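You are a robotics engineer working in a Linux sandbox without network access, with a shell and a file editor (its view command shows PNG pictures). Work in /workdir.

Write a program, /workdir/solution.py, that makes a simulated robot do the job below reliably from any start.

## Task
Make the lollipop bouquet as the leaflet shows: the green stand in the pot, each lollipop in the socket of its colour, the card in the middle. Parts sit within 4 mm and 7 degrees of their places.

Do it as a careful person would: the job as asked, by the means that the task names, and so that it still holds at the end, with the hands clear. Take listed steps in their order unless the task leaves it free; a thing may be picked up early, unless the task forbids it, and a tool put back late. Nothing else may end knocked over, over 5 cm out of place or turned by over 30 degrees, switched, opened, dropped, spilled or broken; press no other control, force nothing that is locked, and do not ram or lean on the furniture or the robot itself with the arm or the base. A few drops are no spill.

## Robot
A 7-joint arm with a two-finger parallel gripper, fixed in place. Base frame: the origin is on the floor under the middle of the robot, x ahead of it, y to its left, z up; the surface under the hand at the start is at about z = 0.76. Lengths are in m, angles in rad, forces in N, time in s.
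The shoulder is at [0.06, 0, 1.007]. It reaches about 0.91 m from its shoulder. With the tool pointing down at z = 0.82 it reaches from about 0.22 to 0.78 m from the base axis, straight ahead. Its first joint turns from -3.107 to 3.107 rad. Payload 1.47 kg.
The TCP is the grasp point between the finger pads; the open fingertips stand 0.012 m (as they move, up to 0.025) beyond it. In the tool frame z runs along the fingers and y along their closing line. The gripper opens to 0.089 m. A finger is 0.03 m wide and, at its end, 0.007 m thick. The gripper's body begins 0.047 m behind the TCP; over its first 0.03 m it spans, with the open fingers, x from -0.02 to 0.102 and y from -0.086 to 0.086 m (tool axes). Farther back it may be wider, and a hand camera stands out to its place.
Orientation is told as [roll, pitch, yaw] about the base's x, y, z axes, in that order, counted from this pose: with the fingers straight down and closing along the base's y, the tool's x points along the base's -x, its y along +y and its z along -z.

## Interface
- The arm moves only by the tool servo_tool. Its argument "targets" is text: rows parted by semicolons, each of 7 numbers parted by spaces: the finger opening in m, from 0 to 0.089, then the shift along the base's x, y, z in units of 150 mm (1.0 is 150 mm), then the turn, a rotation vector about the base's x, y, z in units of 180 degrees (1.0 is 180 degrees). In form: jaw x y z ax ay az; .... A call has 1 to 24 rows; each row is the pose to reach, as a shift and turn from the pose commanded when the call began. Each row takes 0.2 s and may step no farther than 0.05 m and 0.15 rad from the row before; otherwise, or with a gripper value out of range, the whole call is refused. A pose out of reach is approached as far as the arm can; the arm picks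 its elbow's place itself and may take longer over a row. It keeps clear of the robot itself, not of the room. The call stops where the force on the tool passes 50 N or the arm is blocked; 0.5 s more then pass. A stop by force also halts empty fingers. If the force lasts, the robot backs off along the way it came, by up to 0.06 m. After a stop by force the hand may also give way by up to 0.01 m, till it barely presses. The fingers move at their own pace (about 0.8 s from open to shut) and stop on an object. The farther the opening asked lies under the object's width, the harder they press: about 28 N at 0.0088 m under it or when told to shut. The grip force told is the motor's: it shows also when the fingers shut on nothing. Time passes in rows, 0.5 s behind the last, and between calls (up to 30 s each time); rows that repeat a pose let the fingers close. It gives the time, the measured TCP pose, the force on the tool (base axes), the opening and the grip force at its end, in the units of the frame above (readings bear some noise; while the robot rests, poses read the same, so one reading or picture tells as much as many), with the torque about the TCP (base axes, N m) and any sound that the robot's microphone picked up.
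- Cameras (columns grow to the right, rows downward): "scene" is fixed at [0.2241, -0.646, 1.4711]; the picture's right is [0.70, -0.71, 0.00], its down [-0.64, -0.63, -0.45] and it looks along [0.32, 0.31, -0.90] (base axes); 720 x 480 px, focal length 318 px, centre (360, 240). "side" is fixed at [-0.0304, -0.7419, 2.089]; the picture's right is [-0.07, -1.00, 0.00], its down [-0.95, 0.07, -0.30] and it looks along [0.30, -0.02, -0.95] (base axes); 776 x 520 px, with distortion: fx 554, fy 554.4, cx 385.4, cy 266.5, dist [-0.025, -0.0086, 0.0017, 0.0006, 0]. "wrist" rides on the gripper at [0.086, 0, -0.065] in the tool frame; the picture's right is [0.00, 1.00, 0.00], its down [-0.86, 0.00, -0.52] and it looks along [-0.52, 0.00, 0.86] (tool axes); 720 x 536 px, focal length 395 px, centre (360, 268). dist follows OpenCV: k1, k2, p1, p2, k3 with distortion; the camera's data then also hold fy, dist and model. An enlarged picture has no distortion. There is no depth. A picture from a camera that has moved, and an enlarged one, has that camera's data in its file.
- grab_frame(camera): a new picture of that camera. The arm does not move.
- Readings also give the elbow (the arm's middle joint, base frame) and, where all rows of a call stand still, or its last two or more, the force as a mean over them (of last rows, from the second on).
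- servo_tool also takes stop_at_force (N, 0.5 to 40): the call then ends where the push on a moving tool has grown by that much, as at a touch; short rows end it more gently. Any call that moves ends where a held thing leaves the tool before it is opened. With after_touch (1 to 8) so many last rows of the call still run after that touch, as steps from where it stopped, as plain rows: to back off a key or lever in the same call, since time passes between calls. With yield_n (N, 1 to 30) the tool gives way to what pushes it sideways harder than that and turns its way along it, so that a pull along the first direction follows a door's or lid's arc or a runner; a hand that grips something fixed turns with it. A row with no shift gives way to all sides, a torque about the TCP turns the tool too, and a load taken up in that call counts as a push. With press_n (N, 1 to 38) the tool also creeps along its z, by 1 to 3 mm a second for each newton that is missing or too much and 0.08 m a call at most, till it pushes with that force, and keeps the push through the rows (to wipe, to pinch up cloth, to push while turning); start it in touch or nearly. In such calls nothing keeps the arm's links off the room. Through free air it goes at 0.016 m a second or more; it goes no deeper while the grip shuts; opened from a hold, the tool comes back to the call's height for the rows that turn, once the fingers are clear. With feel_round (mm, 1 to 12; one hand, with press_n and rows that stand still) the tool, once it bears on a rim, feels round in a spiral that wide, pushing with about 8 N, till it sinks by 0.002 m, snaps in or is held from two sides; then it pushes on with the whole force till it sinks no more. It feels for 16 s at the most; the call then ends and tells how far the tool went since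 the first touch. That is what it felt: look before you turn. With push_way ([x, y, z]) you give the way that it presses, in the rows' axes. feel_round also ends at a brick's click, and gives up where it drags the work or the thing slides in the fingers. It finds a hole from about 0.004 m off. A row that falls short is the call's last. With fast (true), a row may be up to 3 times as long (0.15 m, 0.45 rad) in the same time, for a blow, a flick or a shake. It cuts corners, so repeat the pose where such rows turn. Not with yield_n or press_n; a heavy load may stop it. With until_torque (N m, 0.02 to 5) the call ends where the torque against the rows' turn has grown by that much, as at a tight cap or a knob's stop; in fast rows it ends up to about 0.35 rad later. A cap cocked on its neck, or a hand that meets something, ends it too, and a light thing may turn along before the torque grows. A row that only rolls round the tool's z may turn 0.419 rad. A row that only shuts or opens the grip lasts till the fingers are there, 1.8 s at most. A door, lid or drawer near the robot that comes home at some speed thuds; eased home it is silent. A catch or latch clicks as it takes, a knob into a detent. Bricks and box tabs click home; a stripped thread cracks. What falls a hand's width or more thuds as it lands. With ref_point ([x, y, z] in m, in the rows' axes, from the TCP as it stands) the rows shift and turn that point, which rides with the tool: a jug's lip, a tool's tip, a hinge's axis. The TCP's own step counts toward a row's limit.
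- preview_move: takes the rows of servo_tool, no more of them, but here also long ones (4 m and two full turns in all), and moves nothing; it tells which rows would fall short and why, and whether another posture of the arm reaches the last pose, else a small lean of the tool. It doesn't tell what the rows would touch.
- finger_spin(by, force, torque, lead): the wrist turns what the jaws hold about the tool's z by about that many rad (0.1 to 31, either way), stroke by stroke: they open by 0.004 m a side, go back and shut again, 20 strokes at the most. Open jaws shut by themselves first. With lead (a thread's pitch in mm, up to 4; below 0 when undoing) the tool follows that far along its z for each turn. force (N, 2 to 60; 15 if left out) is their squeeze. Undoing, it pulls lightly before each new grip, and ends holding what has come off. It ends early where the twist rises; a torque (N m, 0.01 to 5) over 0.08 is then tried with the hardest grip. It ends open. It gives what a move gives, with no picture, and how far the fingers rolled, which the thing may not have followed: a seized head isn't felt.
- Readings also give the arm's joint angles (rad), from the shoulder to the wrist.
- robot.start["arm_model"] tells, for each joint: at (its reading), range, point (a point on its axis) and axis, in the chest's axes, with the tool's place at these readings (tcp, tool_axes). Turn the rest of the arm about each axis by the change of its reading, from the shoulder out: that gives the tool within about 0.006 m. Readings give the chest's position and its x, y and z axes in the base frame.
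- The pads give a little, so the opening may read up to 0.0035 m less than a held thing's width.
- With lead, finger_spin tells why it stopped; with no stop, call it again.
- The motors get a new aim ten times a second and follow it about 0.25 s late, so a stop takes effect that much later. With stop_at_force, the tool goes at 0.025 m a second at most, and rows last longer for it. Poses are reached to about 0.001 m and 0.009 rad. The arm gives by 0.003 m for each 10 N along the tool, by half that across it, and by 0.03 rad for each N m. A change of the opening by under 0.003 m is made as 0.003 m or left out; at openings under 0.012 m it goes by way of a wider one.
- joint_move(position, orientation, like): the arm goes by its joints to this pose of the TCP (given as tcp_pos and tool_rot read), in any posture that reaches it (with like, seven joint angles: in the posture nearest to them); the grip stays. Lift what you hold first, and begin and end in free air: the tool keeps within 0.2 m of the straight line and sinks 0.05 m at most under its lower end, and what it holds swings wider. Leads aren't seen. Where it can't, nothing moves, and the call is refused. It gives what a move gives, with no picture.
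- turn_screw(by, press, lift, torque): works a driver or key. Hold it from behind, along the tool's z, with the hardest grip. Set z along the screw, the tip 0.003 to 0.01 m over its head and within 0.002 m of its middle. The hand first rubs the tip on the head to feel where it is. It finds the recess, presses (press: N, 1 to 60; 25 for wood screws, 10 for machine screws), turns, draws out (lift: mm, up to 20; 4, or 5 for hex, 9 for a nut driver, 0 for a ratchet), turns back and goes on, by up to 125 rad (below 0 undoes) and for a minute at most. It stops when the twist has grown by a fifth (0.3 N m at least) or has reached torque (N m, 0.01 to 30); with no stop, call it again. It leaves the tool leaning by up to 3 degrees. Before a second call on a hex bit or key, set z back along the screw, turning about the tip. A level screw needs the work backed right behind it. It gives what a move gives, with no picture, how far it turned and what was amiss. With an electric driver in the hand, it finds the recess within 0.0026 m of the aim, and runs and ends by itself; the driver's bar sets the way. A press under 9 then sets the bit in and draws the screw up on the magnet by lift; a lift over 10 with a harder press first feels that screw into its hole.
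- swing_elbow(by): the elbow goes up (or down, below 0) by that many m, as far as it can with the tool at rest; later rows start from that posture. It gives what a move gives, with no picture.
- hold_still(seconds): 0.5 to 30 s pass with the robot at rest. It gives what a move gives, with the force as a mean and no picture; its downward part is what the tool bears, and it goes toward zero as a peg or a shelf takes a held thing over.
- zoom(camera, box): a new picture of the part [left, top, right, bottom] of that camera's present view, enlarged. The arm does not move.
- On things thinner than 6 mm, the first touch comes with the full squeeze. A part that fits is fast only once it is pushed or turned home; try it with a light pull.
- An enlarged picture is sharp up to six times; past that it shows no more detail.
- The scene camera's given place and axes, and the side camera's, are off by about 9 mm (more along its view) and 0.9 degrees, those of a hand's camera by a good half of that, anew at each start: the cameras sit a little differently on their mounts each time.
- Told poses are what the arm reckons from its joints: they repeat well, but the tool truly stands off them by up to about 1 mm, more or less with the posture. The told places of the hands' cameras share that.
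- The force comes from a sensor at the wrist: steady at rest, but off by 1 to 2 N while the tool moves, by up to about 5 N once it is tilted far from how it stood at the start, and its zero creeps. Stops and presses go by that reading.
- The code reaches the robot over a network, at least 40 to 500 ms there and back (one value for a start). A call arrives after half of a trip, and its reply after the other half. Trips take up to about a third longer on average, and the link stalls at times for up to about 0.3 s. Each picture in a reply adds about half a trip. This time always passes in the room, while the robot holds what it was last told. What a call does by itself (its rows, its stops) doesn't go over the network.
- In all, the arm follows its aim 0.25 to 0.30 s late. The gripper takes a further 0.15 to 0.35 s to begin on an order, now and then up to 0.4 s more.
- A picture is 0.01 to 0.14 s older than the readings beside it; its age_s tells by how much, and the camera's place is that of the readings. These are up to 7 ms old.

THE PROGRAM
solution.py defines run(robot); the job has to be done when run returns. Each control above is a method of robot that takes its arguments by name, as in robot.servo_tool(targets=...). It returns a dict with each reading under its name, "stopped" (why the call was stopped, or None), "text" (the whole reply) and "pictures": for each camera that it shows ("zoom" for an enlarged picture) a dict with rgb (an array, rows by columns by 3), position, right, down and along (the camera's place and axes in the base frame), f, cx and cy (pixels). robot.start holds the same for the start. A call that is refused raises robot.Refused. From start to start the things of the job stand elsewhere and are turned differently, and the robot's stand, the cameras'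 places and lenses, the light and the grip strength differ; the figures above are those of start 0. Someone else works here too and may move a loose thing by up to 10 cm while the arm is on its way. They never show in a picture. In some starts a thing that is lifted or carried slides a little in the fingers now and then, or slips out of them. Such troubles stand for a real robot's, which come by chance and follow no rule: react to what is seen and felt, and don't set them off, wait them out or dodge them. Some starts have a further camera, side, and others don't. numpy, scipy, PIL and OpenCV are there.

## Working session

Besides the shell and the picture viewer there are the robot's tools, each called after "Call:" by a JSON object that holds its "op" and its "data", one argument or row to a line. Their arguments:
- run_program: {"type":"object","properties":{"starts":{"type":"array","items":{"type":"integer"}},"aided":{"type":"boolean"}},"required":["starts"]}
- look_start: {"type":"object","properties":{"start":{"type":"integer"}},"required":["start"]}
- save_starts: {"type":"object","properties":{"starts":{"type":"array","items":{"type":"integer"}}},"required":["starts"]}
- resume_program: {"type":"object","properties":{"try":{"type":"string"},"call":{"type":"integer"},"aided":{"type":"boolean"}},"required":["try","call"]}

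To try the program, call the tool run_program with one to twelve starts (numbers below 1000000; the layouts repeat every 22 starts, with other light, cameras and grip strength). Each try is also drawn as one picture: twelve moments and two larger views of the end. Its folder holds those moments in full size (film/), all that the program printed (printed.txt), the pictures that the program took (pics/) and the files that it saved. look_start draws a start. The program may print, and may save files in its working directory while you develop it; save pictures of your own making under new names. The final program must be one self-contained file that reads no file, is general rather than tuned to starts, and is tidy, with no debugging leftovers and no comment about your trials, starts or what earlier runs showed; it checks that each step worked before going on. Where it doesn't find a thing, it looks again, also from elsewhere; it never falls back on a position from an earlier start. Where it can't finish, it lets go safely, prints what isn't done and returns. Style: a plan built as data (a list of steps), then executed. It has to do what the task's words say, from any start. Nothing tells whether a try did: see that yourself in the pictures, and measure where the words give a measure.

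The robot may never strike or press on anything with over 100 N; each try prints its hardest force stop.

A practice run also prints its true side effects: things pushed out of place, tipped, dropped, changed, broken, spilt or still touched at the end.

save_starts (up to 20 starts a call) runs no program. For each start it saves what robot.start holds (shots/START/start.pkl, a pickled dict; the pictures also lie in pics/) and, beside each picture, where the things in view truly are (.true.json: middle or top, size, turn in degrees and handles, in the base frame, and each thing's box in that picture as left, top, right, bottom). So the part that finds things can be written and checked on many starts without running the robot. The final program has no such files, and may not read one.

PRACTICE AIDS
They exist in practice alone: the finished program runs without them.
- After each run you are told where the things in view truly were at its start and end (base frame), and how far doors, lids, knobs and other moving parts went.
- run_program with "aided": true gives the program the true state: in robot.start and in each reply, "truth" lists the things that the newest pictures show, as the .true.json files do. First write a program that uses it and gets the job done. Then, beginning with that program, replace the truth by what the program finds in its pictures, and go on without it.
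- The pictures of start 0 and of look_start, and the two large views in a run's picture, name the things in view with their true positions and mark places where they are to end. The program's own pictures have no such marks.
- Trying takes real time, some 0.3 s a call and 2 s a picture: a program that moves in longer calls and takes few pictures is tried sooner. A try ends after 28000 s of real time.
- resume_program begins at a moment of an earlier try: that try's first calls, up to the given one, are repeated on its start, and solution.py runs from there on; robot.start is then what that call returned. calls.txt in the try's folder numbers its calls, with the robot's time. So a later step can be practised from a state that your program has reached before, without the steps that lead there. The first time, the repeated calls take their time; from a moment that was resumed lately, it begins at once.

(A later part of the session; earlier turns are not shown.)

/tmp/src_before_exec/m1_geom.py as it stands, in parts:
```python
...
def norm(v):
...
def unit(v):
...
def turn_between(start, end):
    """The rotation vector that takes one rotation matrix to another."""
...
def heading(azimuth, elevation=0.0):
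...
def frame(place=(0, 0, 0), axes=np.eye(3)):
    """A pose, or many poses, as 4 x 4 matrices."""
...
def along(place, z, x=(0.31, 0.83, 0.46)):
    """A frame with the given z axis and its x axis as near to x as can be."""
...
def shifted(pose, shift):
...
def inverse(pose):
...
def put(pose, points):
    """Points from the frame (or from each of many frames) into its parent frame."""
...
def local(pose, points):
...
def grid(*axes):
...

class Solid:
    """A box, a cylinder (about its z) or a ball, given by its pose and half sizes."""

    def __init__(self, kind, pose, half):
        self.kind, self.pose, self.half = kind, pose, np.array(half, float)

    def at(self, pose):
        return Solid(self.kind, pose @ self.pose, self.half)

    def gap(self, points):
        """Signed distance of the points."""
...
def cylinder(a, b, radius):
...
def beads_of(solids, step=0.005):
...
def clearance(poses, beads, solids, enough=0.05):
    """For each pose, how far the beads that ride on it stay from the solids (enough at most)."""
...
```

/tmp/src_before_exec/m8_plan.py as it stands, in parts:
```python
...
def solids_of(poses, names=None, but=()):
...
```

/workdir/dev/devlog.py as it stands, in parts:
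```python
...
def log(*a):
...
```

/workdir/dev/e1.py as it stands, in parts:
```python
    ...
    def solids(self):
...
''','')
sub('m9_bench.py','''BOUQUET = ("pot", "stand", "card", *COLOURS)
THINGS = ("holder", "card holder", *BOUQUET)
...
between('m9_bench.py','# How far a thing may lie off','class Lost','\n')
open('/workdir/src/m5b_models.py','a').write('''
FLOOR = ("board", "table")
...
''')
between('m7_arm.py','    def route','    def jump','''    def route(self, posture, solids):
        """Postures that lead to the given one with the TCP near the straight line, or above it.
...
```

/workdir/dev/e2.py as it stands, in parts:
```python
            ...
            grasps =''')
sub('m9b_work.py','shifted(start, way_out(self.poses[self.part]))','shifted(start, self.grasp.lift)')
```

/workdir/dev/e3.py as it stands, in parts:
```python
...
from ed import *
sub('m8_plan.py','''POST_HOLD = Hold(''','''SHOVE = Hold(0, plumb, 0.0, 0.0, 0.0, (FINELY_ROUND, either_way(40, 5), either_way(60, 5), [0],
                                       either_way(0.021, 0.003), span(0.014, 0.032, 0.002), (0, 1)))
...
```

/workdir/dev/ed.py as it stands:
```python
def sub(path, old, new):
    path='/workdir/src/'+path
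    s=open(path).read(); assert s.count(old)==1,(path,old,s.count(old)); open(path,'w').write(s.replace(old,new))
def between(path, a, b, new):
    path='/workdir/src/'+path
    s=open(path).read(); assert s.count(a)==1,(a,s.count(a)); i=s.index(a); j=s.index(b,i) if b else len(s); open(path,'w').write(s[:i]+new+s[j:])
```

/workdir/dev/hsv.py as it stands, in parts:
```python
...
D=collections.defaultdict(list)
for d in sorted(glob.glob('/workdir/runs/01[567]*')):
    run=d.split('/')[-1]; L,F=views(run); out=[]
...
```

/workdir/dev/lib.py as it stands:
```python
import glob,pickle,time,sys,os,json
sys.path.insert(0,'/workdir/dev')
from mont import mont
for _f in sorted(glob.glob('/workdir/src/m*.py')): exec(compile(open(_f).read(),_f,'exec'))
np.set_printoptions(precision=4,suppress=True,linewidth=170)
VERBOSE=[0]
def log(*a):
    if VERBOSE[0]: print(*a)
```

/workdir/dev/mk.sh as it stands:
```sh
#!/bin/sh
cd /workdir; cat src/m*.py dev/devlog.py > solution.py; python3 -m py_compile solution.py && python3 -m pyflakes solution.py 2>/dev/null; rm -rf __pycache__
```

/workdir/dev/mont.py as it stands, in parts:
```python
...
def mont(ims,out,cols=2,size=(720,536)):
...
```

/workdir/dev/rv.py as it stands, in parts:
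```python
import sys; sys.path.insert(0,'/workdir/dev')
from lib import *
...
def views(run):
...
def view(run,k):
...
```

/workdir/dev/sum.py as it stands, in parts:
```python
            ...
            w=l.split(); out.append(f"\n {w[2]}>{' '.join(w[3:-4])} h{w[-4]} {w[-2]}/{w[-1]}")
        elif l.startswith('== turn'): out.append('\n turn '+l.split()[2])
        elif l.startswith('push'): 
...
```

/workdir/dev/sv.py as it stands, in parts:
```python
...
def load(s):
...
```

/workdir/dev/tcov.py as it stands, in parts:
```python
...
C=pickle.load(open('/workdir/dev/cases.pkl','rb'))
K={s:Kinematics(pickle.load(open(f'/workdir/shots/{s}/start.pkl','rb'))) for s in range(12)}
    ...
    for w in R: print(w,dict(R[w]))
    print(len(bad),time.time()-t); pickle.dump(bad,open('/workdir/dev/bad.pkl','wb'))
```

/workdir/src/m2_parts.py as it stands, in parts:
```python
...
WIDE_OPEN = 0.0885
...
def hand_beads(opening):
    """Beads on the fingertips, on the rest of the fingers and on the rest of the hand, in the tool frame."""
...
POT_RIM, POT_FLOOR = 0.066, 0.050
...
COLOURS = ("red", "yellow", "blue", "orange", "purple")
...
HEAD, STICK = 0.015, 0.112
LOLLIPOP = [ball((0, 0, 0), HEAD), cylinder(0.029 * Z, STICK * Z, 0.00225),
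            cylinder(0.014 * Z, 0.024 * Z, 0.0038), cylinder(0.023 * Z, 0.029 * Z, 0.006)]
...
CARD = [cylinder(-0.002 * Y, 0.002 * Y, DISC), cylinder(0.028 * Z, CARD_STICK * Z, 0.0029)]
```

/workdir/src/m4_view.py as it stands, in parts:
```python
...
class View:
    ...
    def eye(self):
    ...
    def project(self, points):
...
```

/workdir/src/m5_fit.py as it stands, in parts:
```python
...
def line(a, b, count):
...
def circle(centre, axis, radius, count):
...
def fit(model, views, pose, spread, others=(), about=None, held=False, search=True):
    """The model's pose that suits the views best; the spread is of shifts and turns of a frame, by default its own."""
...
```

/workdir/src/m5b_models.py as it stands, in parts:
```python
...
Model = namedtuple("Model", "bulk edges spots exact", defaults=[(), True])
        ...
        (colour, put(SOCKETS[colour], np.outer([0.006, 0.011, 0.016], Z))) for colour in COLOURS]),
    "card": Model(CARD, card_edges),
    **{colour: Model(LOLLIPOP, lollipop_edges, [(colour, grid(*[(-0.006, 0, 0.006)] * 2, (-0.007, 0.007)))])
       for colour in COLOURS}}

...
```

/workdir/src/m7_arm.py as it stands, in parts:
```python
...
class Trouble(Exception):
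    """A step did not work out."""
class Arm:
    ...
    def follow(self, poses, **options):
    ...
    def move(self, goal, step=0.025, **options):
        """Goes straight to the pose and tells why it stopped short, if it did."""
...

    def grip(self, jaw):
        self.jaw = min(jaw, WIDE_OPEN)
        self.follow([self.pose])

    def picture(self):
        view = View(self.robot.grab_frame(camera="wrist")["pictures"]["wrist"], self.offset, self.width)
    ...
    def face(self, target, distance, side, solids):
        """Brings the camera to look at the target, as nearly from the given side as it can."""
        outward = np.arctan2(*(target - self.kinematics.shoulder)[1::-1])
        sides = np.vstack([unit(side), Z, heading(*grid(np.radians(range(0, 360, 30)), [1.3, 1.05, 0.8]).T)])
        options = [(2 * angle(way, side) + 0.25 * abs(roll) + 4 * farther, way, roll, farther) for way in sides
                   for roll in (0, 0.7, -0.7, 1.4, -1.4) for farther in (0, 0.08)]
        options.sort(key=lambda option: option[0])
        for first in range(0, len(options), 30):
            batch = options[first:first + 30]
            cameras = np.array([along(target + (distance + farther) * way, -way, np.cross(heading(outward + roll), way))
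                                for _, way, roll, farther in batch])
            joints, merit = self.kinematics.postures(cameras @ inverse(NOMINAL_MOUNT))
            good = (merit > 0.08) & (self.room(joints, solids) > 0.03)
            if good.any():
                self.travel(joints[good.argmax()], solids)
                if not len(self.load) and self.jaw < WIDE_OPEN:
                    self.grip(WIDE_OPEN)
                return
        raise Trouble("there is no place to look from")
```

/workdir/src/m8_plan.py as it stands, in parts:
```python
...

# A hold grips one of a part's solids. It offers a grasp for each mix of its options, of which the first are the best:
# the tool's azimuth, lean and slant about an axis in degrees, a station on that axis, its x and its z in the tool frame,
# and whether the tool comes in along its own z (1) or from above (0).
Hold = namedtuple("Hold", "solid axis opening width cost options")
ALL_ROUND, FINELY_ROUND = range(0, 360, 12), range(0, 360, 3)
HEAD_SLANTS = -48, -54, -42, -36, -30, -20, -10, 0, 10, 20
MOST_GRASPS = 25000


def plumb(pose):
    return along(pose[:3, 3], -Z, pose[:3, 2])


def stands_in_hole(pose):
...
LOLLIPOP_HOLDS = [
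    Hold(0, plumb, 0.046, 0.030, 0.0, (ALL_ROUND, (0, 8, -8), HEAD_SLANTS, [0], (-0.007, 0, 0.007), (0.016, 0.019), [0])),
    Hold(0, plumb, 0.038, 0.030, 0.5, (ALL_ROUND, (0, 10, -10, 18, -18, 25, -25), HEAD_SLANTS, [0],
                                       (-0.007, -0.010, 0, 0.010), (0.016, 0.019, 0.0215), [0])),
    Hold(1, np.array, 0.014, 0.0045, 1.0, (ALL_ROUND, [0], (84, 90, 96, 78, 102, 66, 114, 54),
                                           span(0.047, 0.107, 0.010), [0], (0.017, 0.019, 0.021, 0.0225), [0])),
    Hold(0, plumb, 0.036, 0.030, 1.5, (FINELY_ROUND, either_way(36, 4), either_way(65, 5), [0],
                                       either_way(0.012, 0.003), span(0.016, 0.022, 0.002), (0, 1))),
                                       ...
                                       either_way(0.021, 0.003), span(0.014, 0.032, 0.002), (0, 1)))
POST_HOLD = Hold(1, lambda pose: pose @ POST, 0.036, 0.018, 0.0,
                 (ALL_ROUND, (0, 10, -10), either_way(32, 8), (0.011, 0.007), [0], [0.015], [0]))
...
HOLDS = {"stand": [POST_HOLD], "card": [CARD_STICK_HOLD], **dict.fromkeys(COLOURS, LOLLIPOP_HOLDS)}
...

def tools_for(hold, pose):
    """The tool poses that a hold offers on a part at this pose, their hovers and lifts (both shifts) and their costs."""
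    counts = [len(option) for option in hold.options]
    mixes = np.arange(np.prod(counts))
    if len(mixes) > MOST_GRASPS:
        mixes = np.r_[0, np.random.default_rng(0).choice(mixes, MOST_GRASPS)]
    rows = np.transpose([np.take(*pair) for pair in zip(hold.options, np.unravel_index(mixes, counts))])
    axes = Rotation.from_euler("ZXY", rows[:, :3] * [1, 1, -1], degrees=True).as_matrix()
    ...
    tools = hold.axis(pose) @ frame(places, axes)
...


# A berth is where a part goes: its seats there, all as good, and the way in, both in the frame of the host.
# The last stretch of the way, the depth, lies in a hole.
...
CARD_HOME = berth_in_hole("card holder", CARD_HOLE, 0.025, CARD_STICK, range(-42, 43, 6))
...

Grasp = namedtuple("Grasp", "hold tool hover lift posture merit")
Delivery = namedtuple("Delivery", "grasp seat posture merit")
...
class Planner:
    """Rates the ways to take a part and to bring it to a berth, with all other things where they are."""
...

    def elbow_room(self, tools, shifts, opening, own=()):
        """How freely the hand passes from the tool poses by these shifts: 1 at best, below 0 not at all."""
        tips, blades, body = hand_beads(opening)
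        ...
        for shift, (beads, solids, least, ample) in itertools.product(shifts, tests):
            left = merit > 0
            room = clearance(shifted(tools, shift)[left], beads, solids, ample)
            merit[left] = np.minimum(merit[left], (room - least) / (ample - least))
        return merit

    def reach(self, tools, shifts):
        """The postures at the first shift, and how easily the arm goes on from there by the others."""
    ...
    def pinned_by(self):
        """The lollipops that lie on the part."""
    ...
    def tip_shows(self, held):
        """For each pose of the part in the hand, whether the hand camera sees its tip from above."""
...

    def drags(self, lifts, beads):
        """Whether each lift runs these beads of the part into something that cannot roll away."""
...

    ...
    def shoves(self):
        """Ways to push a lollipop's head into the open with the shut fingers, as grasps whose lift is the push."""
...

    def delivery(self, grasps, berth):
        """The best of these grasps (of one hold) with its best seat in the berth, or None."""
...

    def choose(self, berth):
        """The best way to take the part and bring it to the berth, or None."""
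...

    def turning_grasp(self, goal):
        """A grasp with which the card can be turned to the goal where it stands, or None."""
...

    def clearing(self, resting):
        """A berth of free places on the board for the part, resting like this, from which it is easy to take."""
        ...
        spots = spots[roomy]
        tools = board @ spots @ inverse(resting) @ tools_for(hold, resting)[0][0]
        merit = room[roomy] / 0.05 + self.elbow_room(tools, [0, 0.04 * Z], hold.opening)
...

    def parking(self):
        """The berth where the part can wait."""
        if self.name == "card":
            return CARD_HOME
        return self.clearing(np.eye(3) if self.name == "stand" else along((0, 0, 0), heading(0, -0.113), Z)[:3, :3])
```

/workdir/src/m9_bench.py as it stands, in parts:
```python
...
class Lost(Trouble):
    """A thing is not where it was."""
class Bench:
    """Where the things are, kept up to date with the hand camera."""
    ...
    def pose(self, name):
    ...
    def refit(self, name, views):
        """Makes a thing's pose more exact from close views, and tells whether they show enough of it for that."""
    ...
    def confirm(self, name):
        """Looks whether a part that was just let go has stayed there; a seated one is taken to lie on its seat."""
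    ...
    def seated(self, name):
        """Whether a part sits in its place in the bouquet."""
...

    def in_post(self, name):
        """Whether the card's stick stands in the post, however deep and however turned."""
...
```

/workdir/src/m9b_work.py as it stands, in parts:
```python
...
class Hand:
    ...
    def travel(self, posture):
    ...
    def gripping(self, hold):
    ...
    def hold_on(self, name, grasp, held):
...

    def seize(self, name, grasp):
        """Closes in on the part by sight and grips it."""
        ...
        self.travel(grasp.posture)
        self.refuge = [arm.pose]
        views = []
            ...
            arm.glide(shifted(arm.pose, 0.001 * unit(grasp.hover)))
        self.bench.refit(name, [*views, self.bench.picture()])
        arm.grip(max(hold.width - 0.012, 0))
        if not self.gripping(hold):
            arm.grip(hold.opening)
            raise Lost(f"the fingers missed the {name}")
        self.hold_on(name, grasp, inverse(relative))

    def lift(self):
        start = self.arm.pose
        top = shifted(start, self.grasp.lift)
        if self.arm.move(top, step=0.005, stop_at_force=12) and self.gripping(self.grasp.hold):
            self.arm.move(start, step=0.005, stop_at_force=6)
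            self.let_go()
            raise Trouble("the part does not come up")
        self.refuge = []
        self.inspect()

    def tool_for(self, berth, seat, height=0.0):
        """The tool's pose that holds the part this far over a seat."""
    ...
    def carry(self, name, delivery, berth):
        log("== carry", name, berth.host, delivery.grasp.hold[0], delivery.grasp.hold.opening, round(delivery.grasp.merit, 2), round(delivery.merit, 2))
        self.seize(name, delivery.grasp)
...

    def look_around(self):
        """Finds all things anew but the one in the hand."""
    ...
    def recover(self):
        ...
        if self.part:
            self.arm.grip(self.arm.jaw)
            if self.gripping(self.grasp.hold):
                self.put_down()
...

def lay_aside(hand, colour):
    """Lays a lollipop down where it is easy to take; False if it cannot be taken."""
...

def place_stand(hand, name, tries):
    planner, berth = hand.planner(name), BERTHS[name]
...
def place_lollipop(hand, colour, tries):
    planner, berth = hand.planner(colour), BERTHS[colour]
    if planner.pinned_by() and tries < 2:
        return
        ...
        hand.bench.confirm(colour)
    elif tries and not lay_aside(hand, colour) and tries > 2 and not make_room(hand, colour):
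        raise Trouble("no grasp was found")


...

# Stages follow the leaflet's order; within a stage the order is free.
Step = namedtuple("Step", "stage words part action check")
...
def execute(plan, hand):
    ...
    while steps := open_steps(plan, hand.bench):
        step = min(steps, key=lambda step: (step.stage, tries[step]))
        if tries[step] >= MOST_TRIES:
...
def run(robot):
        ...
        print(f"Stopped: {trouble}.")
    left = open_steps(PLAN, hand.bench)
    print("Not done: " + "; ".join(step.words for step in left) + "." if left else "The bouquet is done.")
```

View /workdir/pics/a.png

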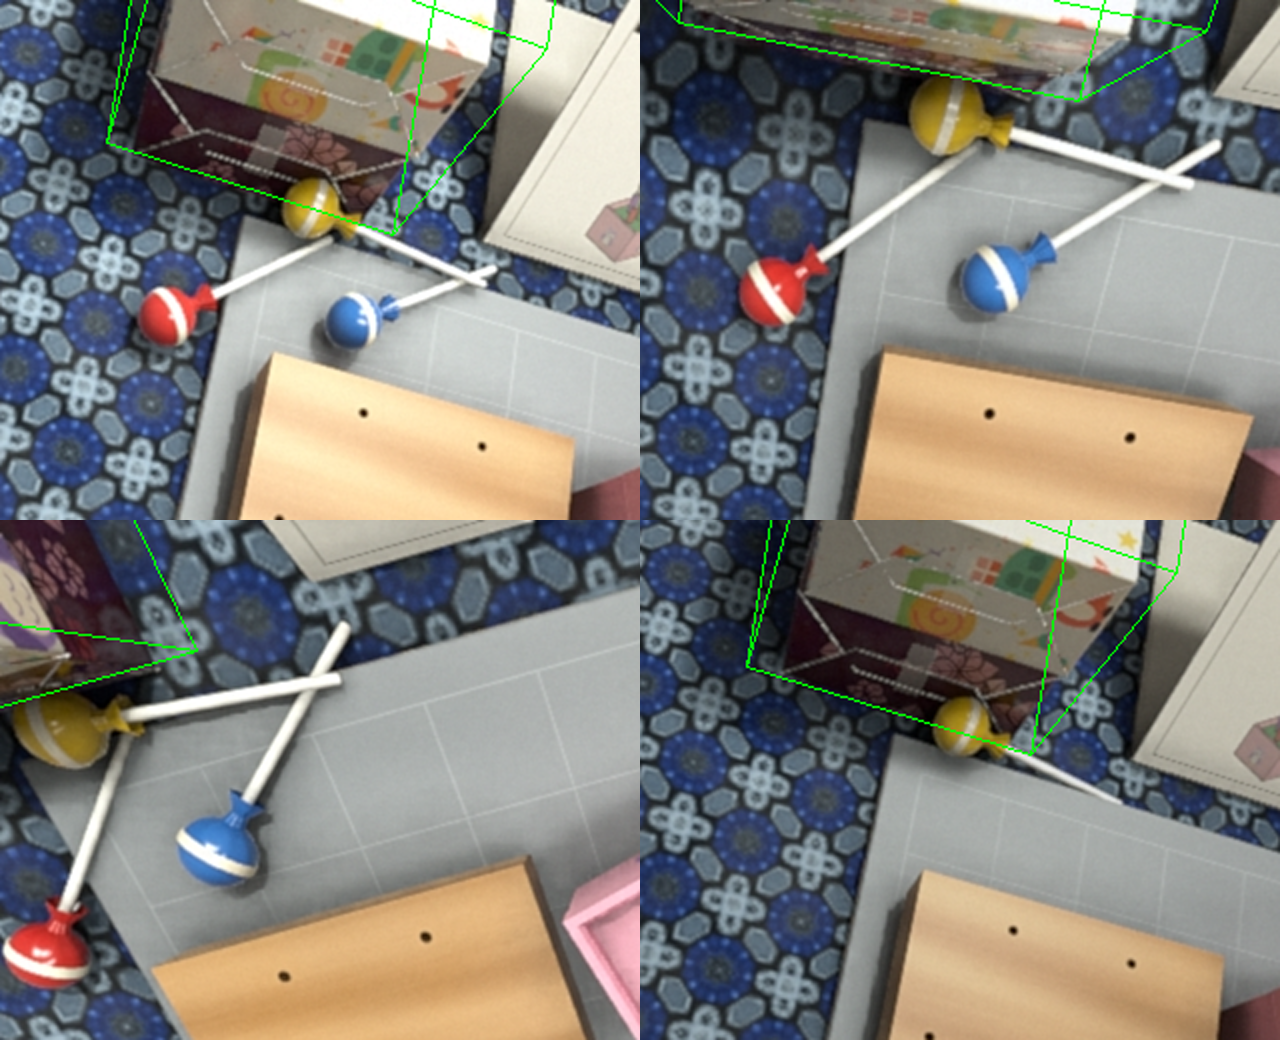

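```bash
cd /workdir && rm -f pics/a.png && cat > dev/t8.py <<'E'
import sys; sys.path.insert(0,'/workdir/dev')
from rv import *
def gm(eye):
    return np.vstack([line((-0.375, 0.165, 0.118), (-0.235, 0.165, 0.118), 20),line((-0.226, 0.170, 0.118), (-0.226, 0.220, 0.118), 10),line((-0.378, 0.170, 0.118), (-0.378, 0.220, 0.118), 10),line((-0.378, 0.165, 0.06), (-0.378, 0.165, 0.11), 10),line((-0.226, 0.165, 0.06), (-0.226, 0.165, 0.11), 10)])
M=Model([],gm,exact=False); ims=[]
for d in sorted(glob.glob('/workdir/runs/01[567]*')):
    run=d.split('/')[-1]; V=[view(run,k) for k in range(6)]; P=view(run,6).poses
    f=fit(M,V,P['table'],(.006,.004,.003,0,0,0)); print(run,(local(P['table'],f.pose[:3,3])*1e3).round(1),round(f.support,2),f.marks,(local(P['board'],P['table'][:3,3])*1e3).round())
    if len(ims)<6:
        v=V[0]; im=v.rgb.copy()
        for u in v.project(put(P['table'],gm(0)[:,:3])): cv2.circle(im,u.astype(int).tolist(),1,(0,255,0),-1)
        x,y=np.clip(v.project(put(P['table'],[-.3,.165,.06])),[150,100],[570,400]).astype(int); ims.append(im[y-100:y+100,x-150:x+150])
mont(ims,'/workdir/pics/a.png',3,(450,300))
E
python3 dev/t8.py
```

```text
015_start2 [-3.8  0.8  0.9] 0.81 77 [-1. -0.  0.]
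015_start4 [ 0.4 -0.4 -0.6] 0.74 83 [-1.  0.  0.]
016_start1 [-0.8 -1.7  0.6] 0.69 37 [-38.  -0.   0.]
016_start3 [-5.1 -2.4 -4.2] 0.79 50 [-1.  0.  0.]
016_start5 [-5.5 -2.9  5.1] 0.74 47 [-10.  -0.   0.]
016_start6 [-9.3 -8.2 -8.5] 0.73 49 [-28.   9.   0.]
017_start10 [-3.   4.2  1.1] 0.76 67 [-1.  0.  0.]
017_start11 [-4.5  5.6  2.1] 0.79 60 [-0.  0.  0.]
017_start22 [-2.1  6.   1.3] 0.87 44 [-0. -0.  0.]
017_start28 [3.6 5.6 2.6] 0.88 23 [-28.   9.   0.]
017_start44 [-2.  -0.7 -3.5] 0.8 74 [-1.  0.  0.]
017_start7 [-3.  -0.2  1. ] 0.83 44 [-0.  0.  0.]
017_start8 [4.6 0.7 2.8] 0.77 69 [-0.  0.  0.]
017_start9 [ 3.4  2.7 -3. ] 0.56 67 [-0.  0.  0.]
```

View /workdir/pics/a.png

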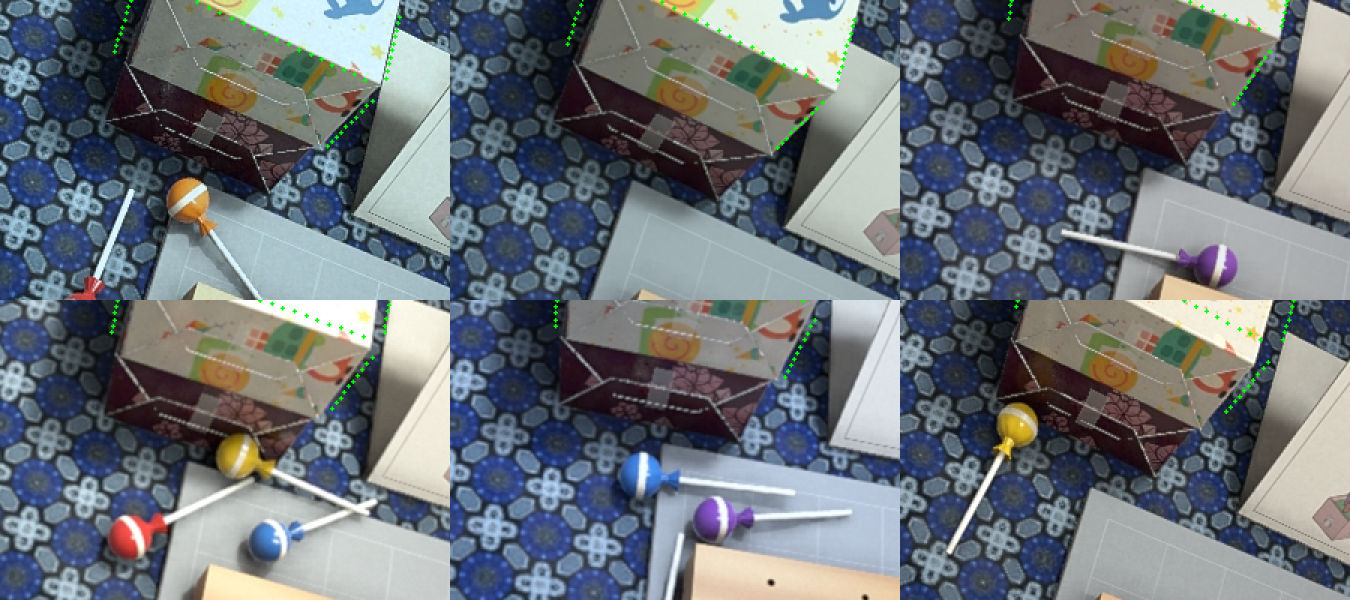

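```bash
cd /workdir && cat > dev/e4.py <<'E'
import sys; sys.path.insert(0,'/workdir/dev')
from ed import *
sub('m1_geom.py','class Solid:','''def climb(rate, low, high, count=2500, rounds=12):
    """Rows of values between low and high that rate well, the best first; found by varying the best ones so far."""
    chance = np.random.default_rng(0)
    rows = chance.uniform(low, high, (count, len(low)))
    for _ in range(rounds):
        best = rows[np.argsort(-rate(rows))[:count // 50]]
        shape = (10, *best.shape)
        noise = chance.normal(size=shape) * 0.25 * 10 ** chance.uniform(-1.5, 0, shape)
        rows = np.vstack([best, *np.clip(best + noise * np.subtract(high, low), low, high)])
    return best


class Solid:''')
between('m8_plan.py','# A hold grips one','def plumb','''# A hold grips one of a part's solids. It offers a grasp for each mix of its options, of which the first are the best:
# the tool's azimuth, lean and slant about an axis in degrees, a station on that axis, its x and its z in the tool frame,
# and whether the tool comes in along its own z (1) or from above (0). A tight hold takes any values between its options.
Hold = namedtuple("Hold", "solid axis opening width cost options tight", defaults=[False])
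Offers = namedtuple("Offers", "tools hovers lifts costs merits")
ALL_ROUND, ANY_TURN = range(0, 360, 12), (-30, 390)
HEAD_SLANTS = -48, -54, -42, -36, -30, -20, -10, 0, 10, 20


''')
between('m8_plan.py','    Hold(0, plumb, 0.036','POST_HOLD = Hold(','''    Hold(0, plumb, 0.036, 0.030, 2.0, (ANY_TURN, (0, -36, 36), (0, -68, 68), [0],
                                       (0, -0.012, 0.012), (0.016, 0.022), (0, 1)), True),
    Hold(1, np.array, 0.010, 0.0045, 2.0, (ANY_TURN, [0], (90, 30, 150), (0.038, 0.109),
                                           (0, -0.012, 0.012), (0.017, 0.023), (0, 1)), True)]

# A shove pushes a lollipop's head with the shut fingers; its last options are the push's bearing and length.
SHOVE = Hold(0, plumb, 0.0, 0.0, 0.0, (ANY_TURN, (0, -45, 45), (0, -68, 68), [0], (0, -0.022, 0.022),
                                       (0.012, 0.032), (0, 1), ANY_TURN, (0.025, 0.08)), True)
''')
between('m8_plan.py','def tools_for','# A berth is','''def offers_of(hold, pose, rows):
    """The tool poses that rows of a hold's options give on a part at this pose, with the shifts to hover and to lift."""
    axes = Rotation.from_euler("ZXY", rows[:, :3] * [1, 1, -1], degrees=True).as_matrix()
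    places = rows[:, 3:4] * Z - rows[:, 4:5] * axes[:, :, 0] - rows[:, 5:6] * axes[:, :, 2]
    tools, slanting = hold.axis(pose) @ frame(places, axes), (rows[:, 6:7] > 0.5) | stands_in_hole(pose)
    hovers = 0.08 * np.where(slanting, -tools[:, :3, 2], unit(Z - tools[:, 2:3, 1] * tools[:, :3, 1]))
    lifts = np.where(slanting, -0.08 * pose[:3, 2] if stands_in_hole(pose) else hovers, 0.08 * Z)
    costs = np.abs(rows[:, :7] - [option[0] for option in hold.options[:7]]) @ [0, 0.02, 0.012, 12, 15, 120, 0.2]
    return Offers(tools, hovers, lifts, hold.cost + costs, 10 * (-0.3 - tools[:, 2, 2]))


''')
sub('m8_plan.py','''    def elbow_room(self, tools, shifts, opening, own=()):
        """How freely the hand passes from the tool poses by these shifts: 1 at best, below 0 not at all."""''',
'''    def elbow_room(self, tools, shifts, opening, own=(), worst=0.0):
        """How freely the hand passes from the tool poses by these shifts: 1 at best, below 0 not at all.

        Where it is worse than the worst, it is not told how much."""''')
sub('m8_plan.py','''            left = merit > 0
            room = clearance(shifted(tools, shift)[left], beads, solids, ample)
            merit[left] = np.minimum(merit[left], (room - least) / (ample - least))
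''','''            left = merit > worst
            spare = clearance(shifted(tools, shift)[left], beads, solids, ample) - least
            merit[left] = np.minimum(merit[left], spare / np.where(spare > 0, ample - least, 0.01))
''')
between('m8_plan.py','    def drags(self','    def delivery','''    def shoves(self, offers, rows):
        """The offers set back beside the head, with the push as their lift, rated by how it hits and where it ends."""
        head, ways, lengths = self.pose[:3, 3], heading(np.radians(rows[:, 7])), rows[:, 8:]
        fingers = put(offers.tools, np.vstack(hand_beads(0.0)[:2])[:, :3]) - head
        ahead = (fingers * ways[:, None]).sum(-1)
        aside = norm(fingers - ahead[..., None] * ways[:, None])
        touch = np.where(aside < HEAD, ahead + np.sqrt(np.abs(HEAD ** 2 - aside ** 2)), -aside)
        glance = aside[np.arange(len(rows)), touch.argmax(1)]
        ends = head + lengths * ways
        gain = np.subtract(*(np.min([solid.gap(place) for solid in self.others], 0) for place in (ends, head)))
        merits = [offers.merits, (0.010 - glance) / 0.006, (gain - 0.006) / 0.03,
                  (local(self.poses["table"], ends)[:, 1] + 0.13) / 0.03]
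        return offers._replace(tools=shifted(offers.tools, -(touch.max(1)[:, None] + 0.006) * ways),
                               lifts=(lengths + 0.006) * ways, merits=np.min(merits, 0))

    def offers(self, hold, rows, lifted, aimed):
        offers = offers_of(hold, self.pose, rows)
        tools, _, lifts, costs, merits = offers = self.shoves(offers, rows) if hold is SHOVE else offers
        lifts *= lifted
        if aimed:
            merits[~self.tip_shows(inverse(tools) @ self.pose)] = -9
        for tool in self.failed:
            costs += 2 * (norm(tools[:, :3, 3] - tool[:3, 3]) < 0.01) * (
                norm(turn_between(tools[:, :3, :3], tool[:3, :3])) < 0.3)
        return offers

    def rate(self, hold, offers, worst=0.0):
        """For each offer the room that hand and part have, the ease that the arm has, and its posture at the hover."""
        own, fixed = solids_of(self.poses, [self.name]), solids_of(self.poses, but=(self.name, *COLOURS))
        room = np.minimum(offers.merits, self.elbow_room(
            offers.tools, [share * offers.hovers for share in (0, 0.2, 0.45, 0.7, 1)], hold.opening, own, worst))
        ease, postures, left = np.full(len(room), -9.0), np.zeros((len(room), 7)), room > worst
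        if left.any():
            tools, hovers, lifts = (part[left] for part in offers[:3])
            beads, poses = self.beads[:1] if hold is SHOVE else self.beads, np.broadcast_to(self.pose, tools.shape)
            drag = [clearance(shifted(poses, share * lifts), beads, fixed, 0.0) for share in (0, 0.15, 0.4, 0.7, 1)]
            room[left] = np.min([room[left], 1 + 400 * (np.min(drag, 0) - drag[0]),
                                 self.elbow_room(tools, [0], hold.width, own[:hold.solid] + own[hold.solid + 1:], worst),
                                 self.elbow_room(tools, [lifts / 3, lifts / 1.5, lifts], hold.width, (), worst)], 0)
            postures[left], ease[left] = self.reach(tools, [hovers, 0, lifts])
        return room, ease, postures

    def grasps(self, hold, lifted=True, aimed=False):
        """The grasps of this hold that can be made, about the best first; aimed ones keep the tip in sight."""
        def promise(rows):
            some = self.offers(hold, rows, lifted, aimed)
            room, ease, _ = self.rate(hold, some, worst=-1.5)
            return np.minimum(room, 0.5 * ease) - 0.03 * some.costs

        bounds = [list(map(end, hold.options)) for end in (min, max)]
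        offers = self.offers(hold, climb(promise, *bounds) if hold.tight else grid(*hold.options), lifted, aimed)
        order = np.argsort(offers.costs, kind="stable")
        order = order[offers.merits[order] > 0]
        for batch in np.array_split(order, len(order) // 500 + 1):
            some = Offers(*(part[batch] for part in offers))
            room, ease, postures = self.rate(hold, some)
            merit = room + ease - some.costs
            for k in np.argsort(-merit):
                if min(room[k], ease[k]) > 0:
                    yield Grasp(hold, some.tools[k], some.hovers[k], some.lifts[k], postures[k], room[k], merit[k])

''')
sub('m8_plan.py','"hold tool hover lift posture merit"','"hold tool hover lift posture room merit"')
sub('m8_plan.py','tools_for(hold, resting)[0][0]','offers_of(hold, resting, grid(*hold.options)[:1]).tools[0]')
E
python3 dev/e4.py; cat > dev/t5.py <<'E'
import sys; sys.path.insert(0,'/workdir/dev')
from tcov import *
from rv import views
bad=pickle.load(open('/workdir/dev/bad.pkl','rb'))
L,F=views('016_start3'); cases=[(3,'yellow','',L[6]['poses']),(3,'yellow','',L[-1]['poses'])]+[C[i] for i in bad]
for n,(s,c,wall,P) in list(enumerate(cases))[int(sys.argv[1])::2]:
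    P=dict(P); out=[]; t=time.time(); r0=norm(P[c][:2,3])
    for it in range(2):
        pl=Planner(K[s],P,c)
        out.append(str([(lambda g:g and round(float(g.room),2))(next(pl.grasps(h),None)) for h in HOLDS[c][3 if it==0 else 0:]]))
        if it: break
        g=next(pl.grasps(SHOVE),None)
        if not g: out.append('none'); break
        p=P[c]; head=p[:3,3]+g.lift-0.006*unit(g.lift); tip=put(p,STICK*Z)
        for h in np.linspace(p[:3,3],head,20): tip=h+STICK*unit(tip-h)
        P[c]=along(head,tip-head,Z)
        out.append(f'shove {g.room:.2f} {(P["board"][:3,:3].T@g.lift*1e3).round()[:2]}')
    print(n,'r%.2f'%r0,' '.join(out),'%.0fs'%(time.time()-t),flush=True)
E
export OMP_NUM_THREADS=1 OPENBLAS_NUM_THREADS=1; (timeout 560 python3 dev/t5.py 0 > /tmp/o0 2>&1 & timeout 560 python3 dev/t5.py 1 > /tmp/o1 2>&1; wait); sort -n /tmp/o0 /tmp/o1
```

```text
0 r0.81 [None, 0.35] shove 0.03 [-85. -16.] [None, 0.03, 0.05, 0.56, 0.3] 51s
1 r0.81 [None, None] shove 0.00 [-65. -15.] [0.06, 0.01, None, 0.68, 0.06] 36s
2 r0.84 [None, None] shove 0.03 [ 33. -10.] [None, None, None, None, None] 47s
3 r0.88 [0.04, None] shove 0.59 [-28.  30.] [None, None, None, 0.33, None] 36s
4 r0.84 [None, 0.03] shove 0.15 [ 33. -13.] [None, None, None, 0.3, None] 46s
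5 r0.89 [0.27, None] shove 0.47 [-25.  20.] [None, None, None, 0.16, None] 51s
6 r0.88 [None, 0.05] shove 0.23 [-66. -18.] [0.35, 0.56, None, 0.54, 0.35] 41s
7 r0.90 [None, None] shove 0.01 [-85.  -7.] [None, None, None, 0.02, 0.74] 43s
8 r0.77 [None, None] shove 0.14 [-76. -38.] [1.0, 1.0, 0.42, 1.0, 0.81] 41s
9 r0.90 [None, None] shove 0.26 [-80.  -4.] [None, None, None, 0.28, 0.51] 42s
10 r0.84 [None, None] none 44s
11 r0.81 [0.01, None] shove 0.15 [-57. -15.] [0.03, 0.08, None, 0.65, None] 60s
12 r0.92 [0.01, None] shove 0.17 [-13.  30.] [None, None, None, None, None] 45s
13 r0.81 [0.23, None] shove 0.34 [-33. -20.] [None, 0.0, None, 0.42, 0.22] 51s
14 r0.89 [None, None] shove 0.51 [-25.  26.] [None, None, None, 0.12, None] 44s
15 r0.88 [0.02, None] shove 0.48 [-24.  27.] [None, None, None, 0.14, None] 45s
16 r0.82 [None, None] none 28s
17 r0.85 [None, 0.06] shove 0.00 [ 8. 30.] [None, None, None, None, 0.01] 35s
18 r0.82 [None, None] shove 0.14 [-32. -13.] [None, 0.01, None, 0.22, 0.4] 37s
19 r0.83 [None, None] shove 0.28 [-85. -16.] [None, 0.04, 0.07, 0.56, 0.65] 47s
20 r0.81 [0.2, 0.02] shove 0.44 [-54. -22.] [0.2, 0.01, None, 0.51, 0.64] 40s
21 r0.85 [None, None] shove 0.01 [34. -9.] [None, None, None, 0.14, None] 41s
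22 r0.82 [None, None] shove 0.20 [-86.   3.] [0.05, 0.09, None, 0.96, 0.38] 50s
```

```bash
cd /workdir && cat > dev/e5.py <<'E'
import sys; sys.path.insert(0,'/workdir/dev')
from ed import *
sub('m5b_models.py','''    "card": Model(CARD, card_edges),
''','''    "card": Model(CARD, card_edges),
    "bouquet": Model([cylinder(POT_RIM * Z, 0.18 * Z, 0.07)], None),
''')
between('m8_plan.py','    def choose(self','    def turning_grasp','''    def choose(self, berth, tight=False):
        """The best way to take the part and bring it to the berth, or None; tight holds are a last resort."""
        best = None
        for hold in HOLDS[self.name]:
            if hold.tight and (not tight or best and best.grasp.room > 0.25):
                break
            grasps = self.grasps(hold, aimed=berth.depth > 0)
            for _ in range(5):
                if best and best.merit > 3.2 - hold.cost and not hold.tight:
                    break
                some = list(itertools.islice(grasps, max(4, 180 // len(berth.seats))))
                delivery = some and self.delivery(some, berth)
                if delivery and (not best or (delivery.grasp.room > best.grasp.room + 0.1 if hold.tight
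                                              else delivery.merit > best.merit)):
                    best = delivery
                if not some or (best and best.merit > some[-1].merit + 1.5):
                    break
        return best

''')
sub('m8_plan.py','''        if self.name == "card":
            return CARD_HOME
        return self.clearing(np.eye(3) if self.name == "stand" else along((0, 0, 0), heading(0, -0.113), Z)[:3, :3])
''','''        if self.name == "card":
            return CARD_HOME
        ahead = Planner(self.kinematics, {**self.poses, "bouquet": self.poses.get("pot", np.eye(4))}, self.name)
        return ahead.clearing(np.eye(3) if self.name == "stand" else along((0, 0, 0), heading(0, -0.113), Z)[:3, :3])
''')
sub('m9_bench.py','''    def in_post(self''','''    def within_reach(self, colour):
        """Whether a lollipop will still be easy to take when the rest of the bouquet stands."""
        if self.seated(colour) or not {colour, "pot"} <= self.poses.keys():
            return True
        poses = {name: pose for name, pose in self.poses.items() if name == colour or name not in ("stand", *COLOURS)}
        planner = Planner(self.arm.kinematics, {**poses, "bouquet": poses["pot"]}, colour)
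        return any(grasp.room > 0.15 for hold in LOLLIPOP_HOLDS if not hold.tight
                   for grasp in itertools.islice(planner.grasps(hold), 30))

    def in_post(self''')
between('m9b_work.py','    def seize(self','        self.refuge = [arm.pose]','''    def close_in(self, name, grasp):
        """Brings the fingers to their place at the part by sight, and tells how the part lies to the tool."""
        arm, relative = self.arm, inverse(self.poses[name]) @ grasp.tool
        arm.grip(min(arm.jaw, grasp.hold.opening))
        self.travel(grasp.posture)
        arm.grip(grasp.hold.opening)
''')
sub('m9b_work.py','''        self.bench.refit(name, [*views, self.bench.picture()])
        arm.grip(max(hold.width - 0.012, 0))
        if not self.gripping(hold):
            arm.grip(hold.opening)
            raise Lost(f"the fingers missed the {name}")
        self.hold_on(name, grasp, inverse(relative))
''','''        self.bench.refit(name, [*views, self.bench.picture()])
        return inverse(relative)

    def seize(self, name, grasp):
        held = self.close_in(name, grasp)
        self.arm.grip(max(grasp.hold.width - 0.012, 0))
        if not self.gripping(grasp.hold):
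            self.arm.grip(grasp.hold.opening)
            raise Lost(f"the fingers missed the {name}")
        self.hold_on(name, grasp, held)

    def shove(self, name, grasp):
        log("== shove", name, round(grasp.room, 2), (self.poses["board"][:3, :3].T @ grasp.lift * 1e3).round())
        self.close_in(name, grasp)
        self.refuge.insert(0, self.arm.pose)
        self.arm.move(shifted(self.arm.pose, grasp.lift), step=0.004, stop_at_force=6)
        self.look_around()
''')
sub('m7_arm.py','''    def grip(self, jaw):
        self.jaw = min(jaw, WIDE_OPEN)
        self.follow([self.pose])
''','''    def grip(self, jaw):
        if jaw != self.jaw:
            self.jaw = jaw
            self.follow([self.pose])
''')
sub('m7_arm.py','''                if not len(self.load) and self.jaw < WIDE_OPEN:
                    self.grip(WIDE_OPEN)
                return
''','''                return self.grip(self.jaw if len(self.load) else WIDE_OPEN)
''')
sub('m9b_work.py','''            self.arm.grip(self.arm.jaw)
''','''            self.arm.follow([self.arm.pose])
''')
between('m9b_work.py','def lay_aside','def place_stand','''def lay_aside(hand, name, least=0.0, tight=False):
    """Lays a part down where it is easy to take; False if there is no grasp on it with the least room."""
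    planner = hand.planner(name)
    berth = planner.parking()
    delivery = planner.choose(berth, tight)
    if not delivery or delivery.grasp.room < least:
        return False
    hand.carry(name, delivery, berth)
    hand.bench.confirm(name)
    return True


def make_room(hand, name):
    """Lays aside a loose lollipop near the part, if it can; the nearest of those that lie on top goes first."""
    own, beads = solids_of(hand.poses, [name]), beads_of(LOLLIPOP)
    gaps = {colour: clearance(hand.poses[colour], beads, own)[0] for colour in COLOURS
            if colour != name and colour in hand.poses and not hand.bench.seated(colour)}
    near = [colour for colour in sorted(gaps, key=gaps.get) if gaps[colour] < 0.045]
    return any(lay_aside(hand, colour) for colour in sorted(near, key=lambda c: len(hand.planner(c).pinned_by())))


def free_lollipop(hand, colour, tries):
    """Gets a lollipop out of a tight spot: by a safe grasp, by clearing round it, by a shove or by a narrow grasp."""
    if hand.planner(colour).pinned_by() and make_room(hand, colour):
        return
    if lay_aside(hand, colour, least=0.2 - 0.05 * tries, tight=True) or make_room(hand, colour):
        return
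    shove = next(hand.planner(colour).grasps(SHOVE), None)
    if shove:
        hand.shove(colour, shove)
    elif not lay_aside(hand, colour, tight=True):
        raise Trouble("no grasp was found")


''')
sub('m9b_work.py','''    elif tries and not lay_aside(hand, colour) and tries > 2 and not make_room(hand, colour):
        raise Trouble("no grasp was found")
''','''    elif tries:
        free_lollipop(hand, colour, tries - 1)
''')
between('m9b_work.py','# Stages follow','        step = min(','''# Stages follow the leaflet's order; within a stage the order is free. Stage 0 only prepares, and may be given up.
Step = namedtuple("Step", "stage words part action check")
PLAN = [*(Step(0, f"the {colour} lollipop within reach", colour, free_lollipop, Bench.within_reach) for colour in COLOURS),
        Step(1, "the green stand in the pot", "stand", place_stand, Bench.seated),
        *(Step(2, f"the {colour} lollipop in its socket", colour, place_lollipop, Bench.seated) for colour in COLOURS),
        Step(3, "the card in the middle", "card", insert_card, Bench.in_post),
        Step(4, "the card facing the red lollipop", "card", turn_card, Bench.seated)]
MOST_TRIES, MOST_PREPARING = 12, 4


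def open_steps(plan, bench):
    return [step for step in plan if not step.check(bench, step.part)]


def execute(plan, hand):
    tries = dict.fromkeys(plan, 0)
    while steps := open_steps([step for step in plan if step.stage or tries[step] < MOST_PREPARING], hand.bench):
''')
sub('m9b_work.py','left = open_steps(PLAN, hand.bench)','left = open_steps([step for step in PLAN if step.stage], hand.bench)')
sub('m9b_work.py','''log("== carry", name, berth.host, delivery.grasp.hold[0], delivery.grasp.hold.opening, round(delivery.grasp.merit, 2)''','''log("== carry", name, berth.host, delivery.grasp.hold[0], delivery.grasp.hold.opening, round(delivery.grasp.room, 2)''')
E
python3 dev/e5.py && sed -i "s/        elif l.startswith('== turn')/        elif l.startswith('== shove'): out.append('\\\\n'+l[2:])\n        elif l.startswith('route') and int(l.split()[1])<-6: out.append(' route'+l.split()[1])\n&/" dev/sum.py && sh dev/mk.sh; cat > dev/t6.py <<'E'
import sys; sys.path.insert(0,'/workdir/dev')
from tcov import *
import types
W=pickle.load(open('/workdir/dev/worlds.pkl','rb'))
for s,P in W.items():
    P['gifts']=P['table']; b=Bench(types.SimpleNamespace(kinematics=K[s])); b.poses=P; t=time.time()
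    print(s,[c for c in COLOURS if not b.within_reach(c)],'%.1f'%(time.time()-t))
E
python3 dev/t6.py
```

```text
0 [] 0.7
1 ['yellow', 'orange'] 6.8
2 [] 2.1
3 [] 1.4
4 [] 0.6
5 [] 2.6
6 ['orange'] 2.4
7 [] 0.7
8 [] 0.6
9 ['blue'] 1.2
10 [] 1.9
11 [] 1.9
```

```bash
cd /workdir && python3 - <<'E'
import sys; sys.path.insert(0,'/workdir/dev')
from ed import *
sub('m9b_work.py','if planner.pinned_by() and tries < 2:','if planner.pinned_by() and tries < 4:')
E
sh dev/mk.sh
```

```text
(no output)
```

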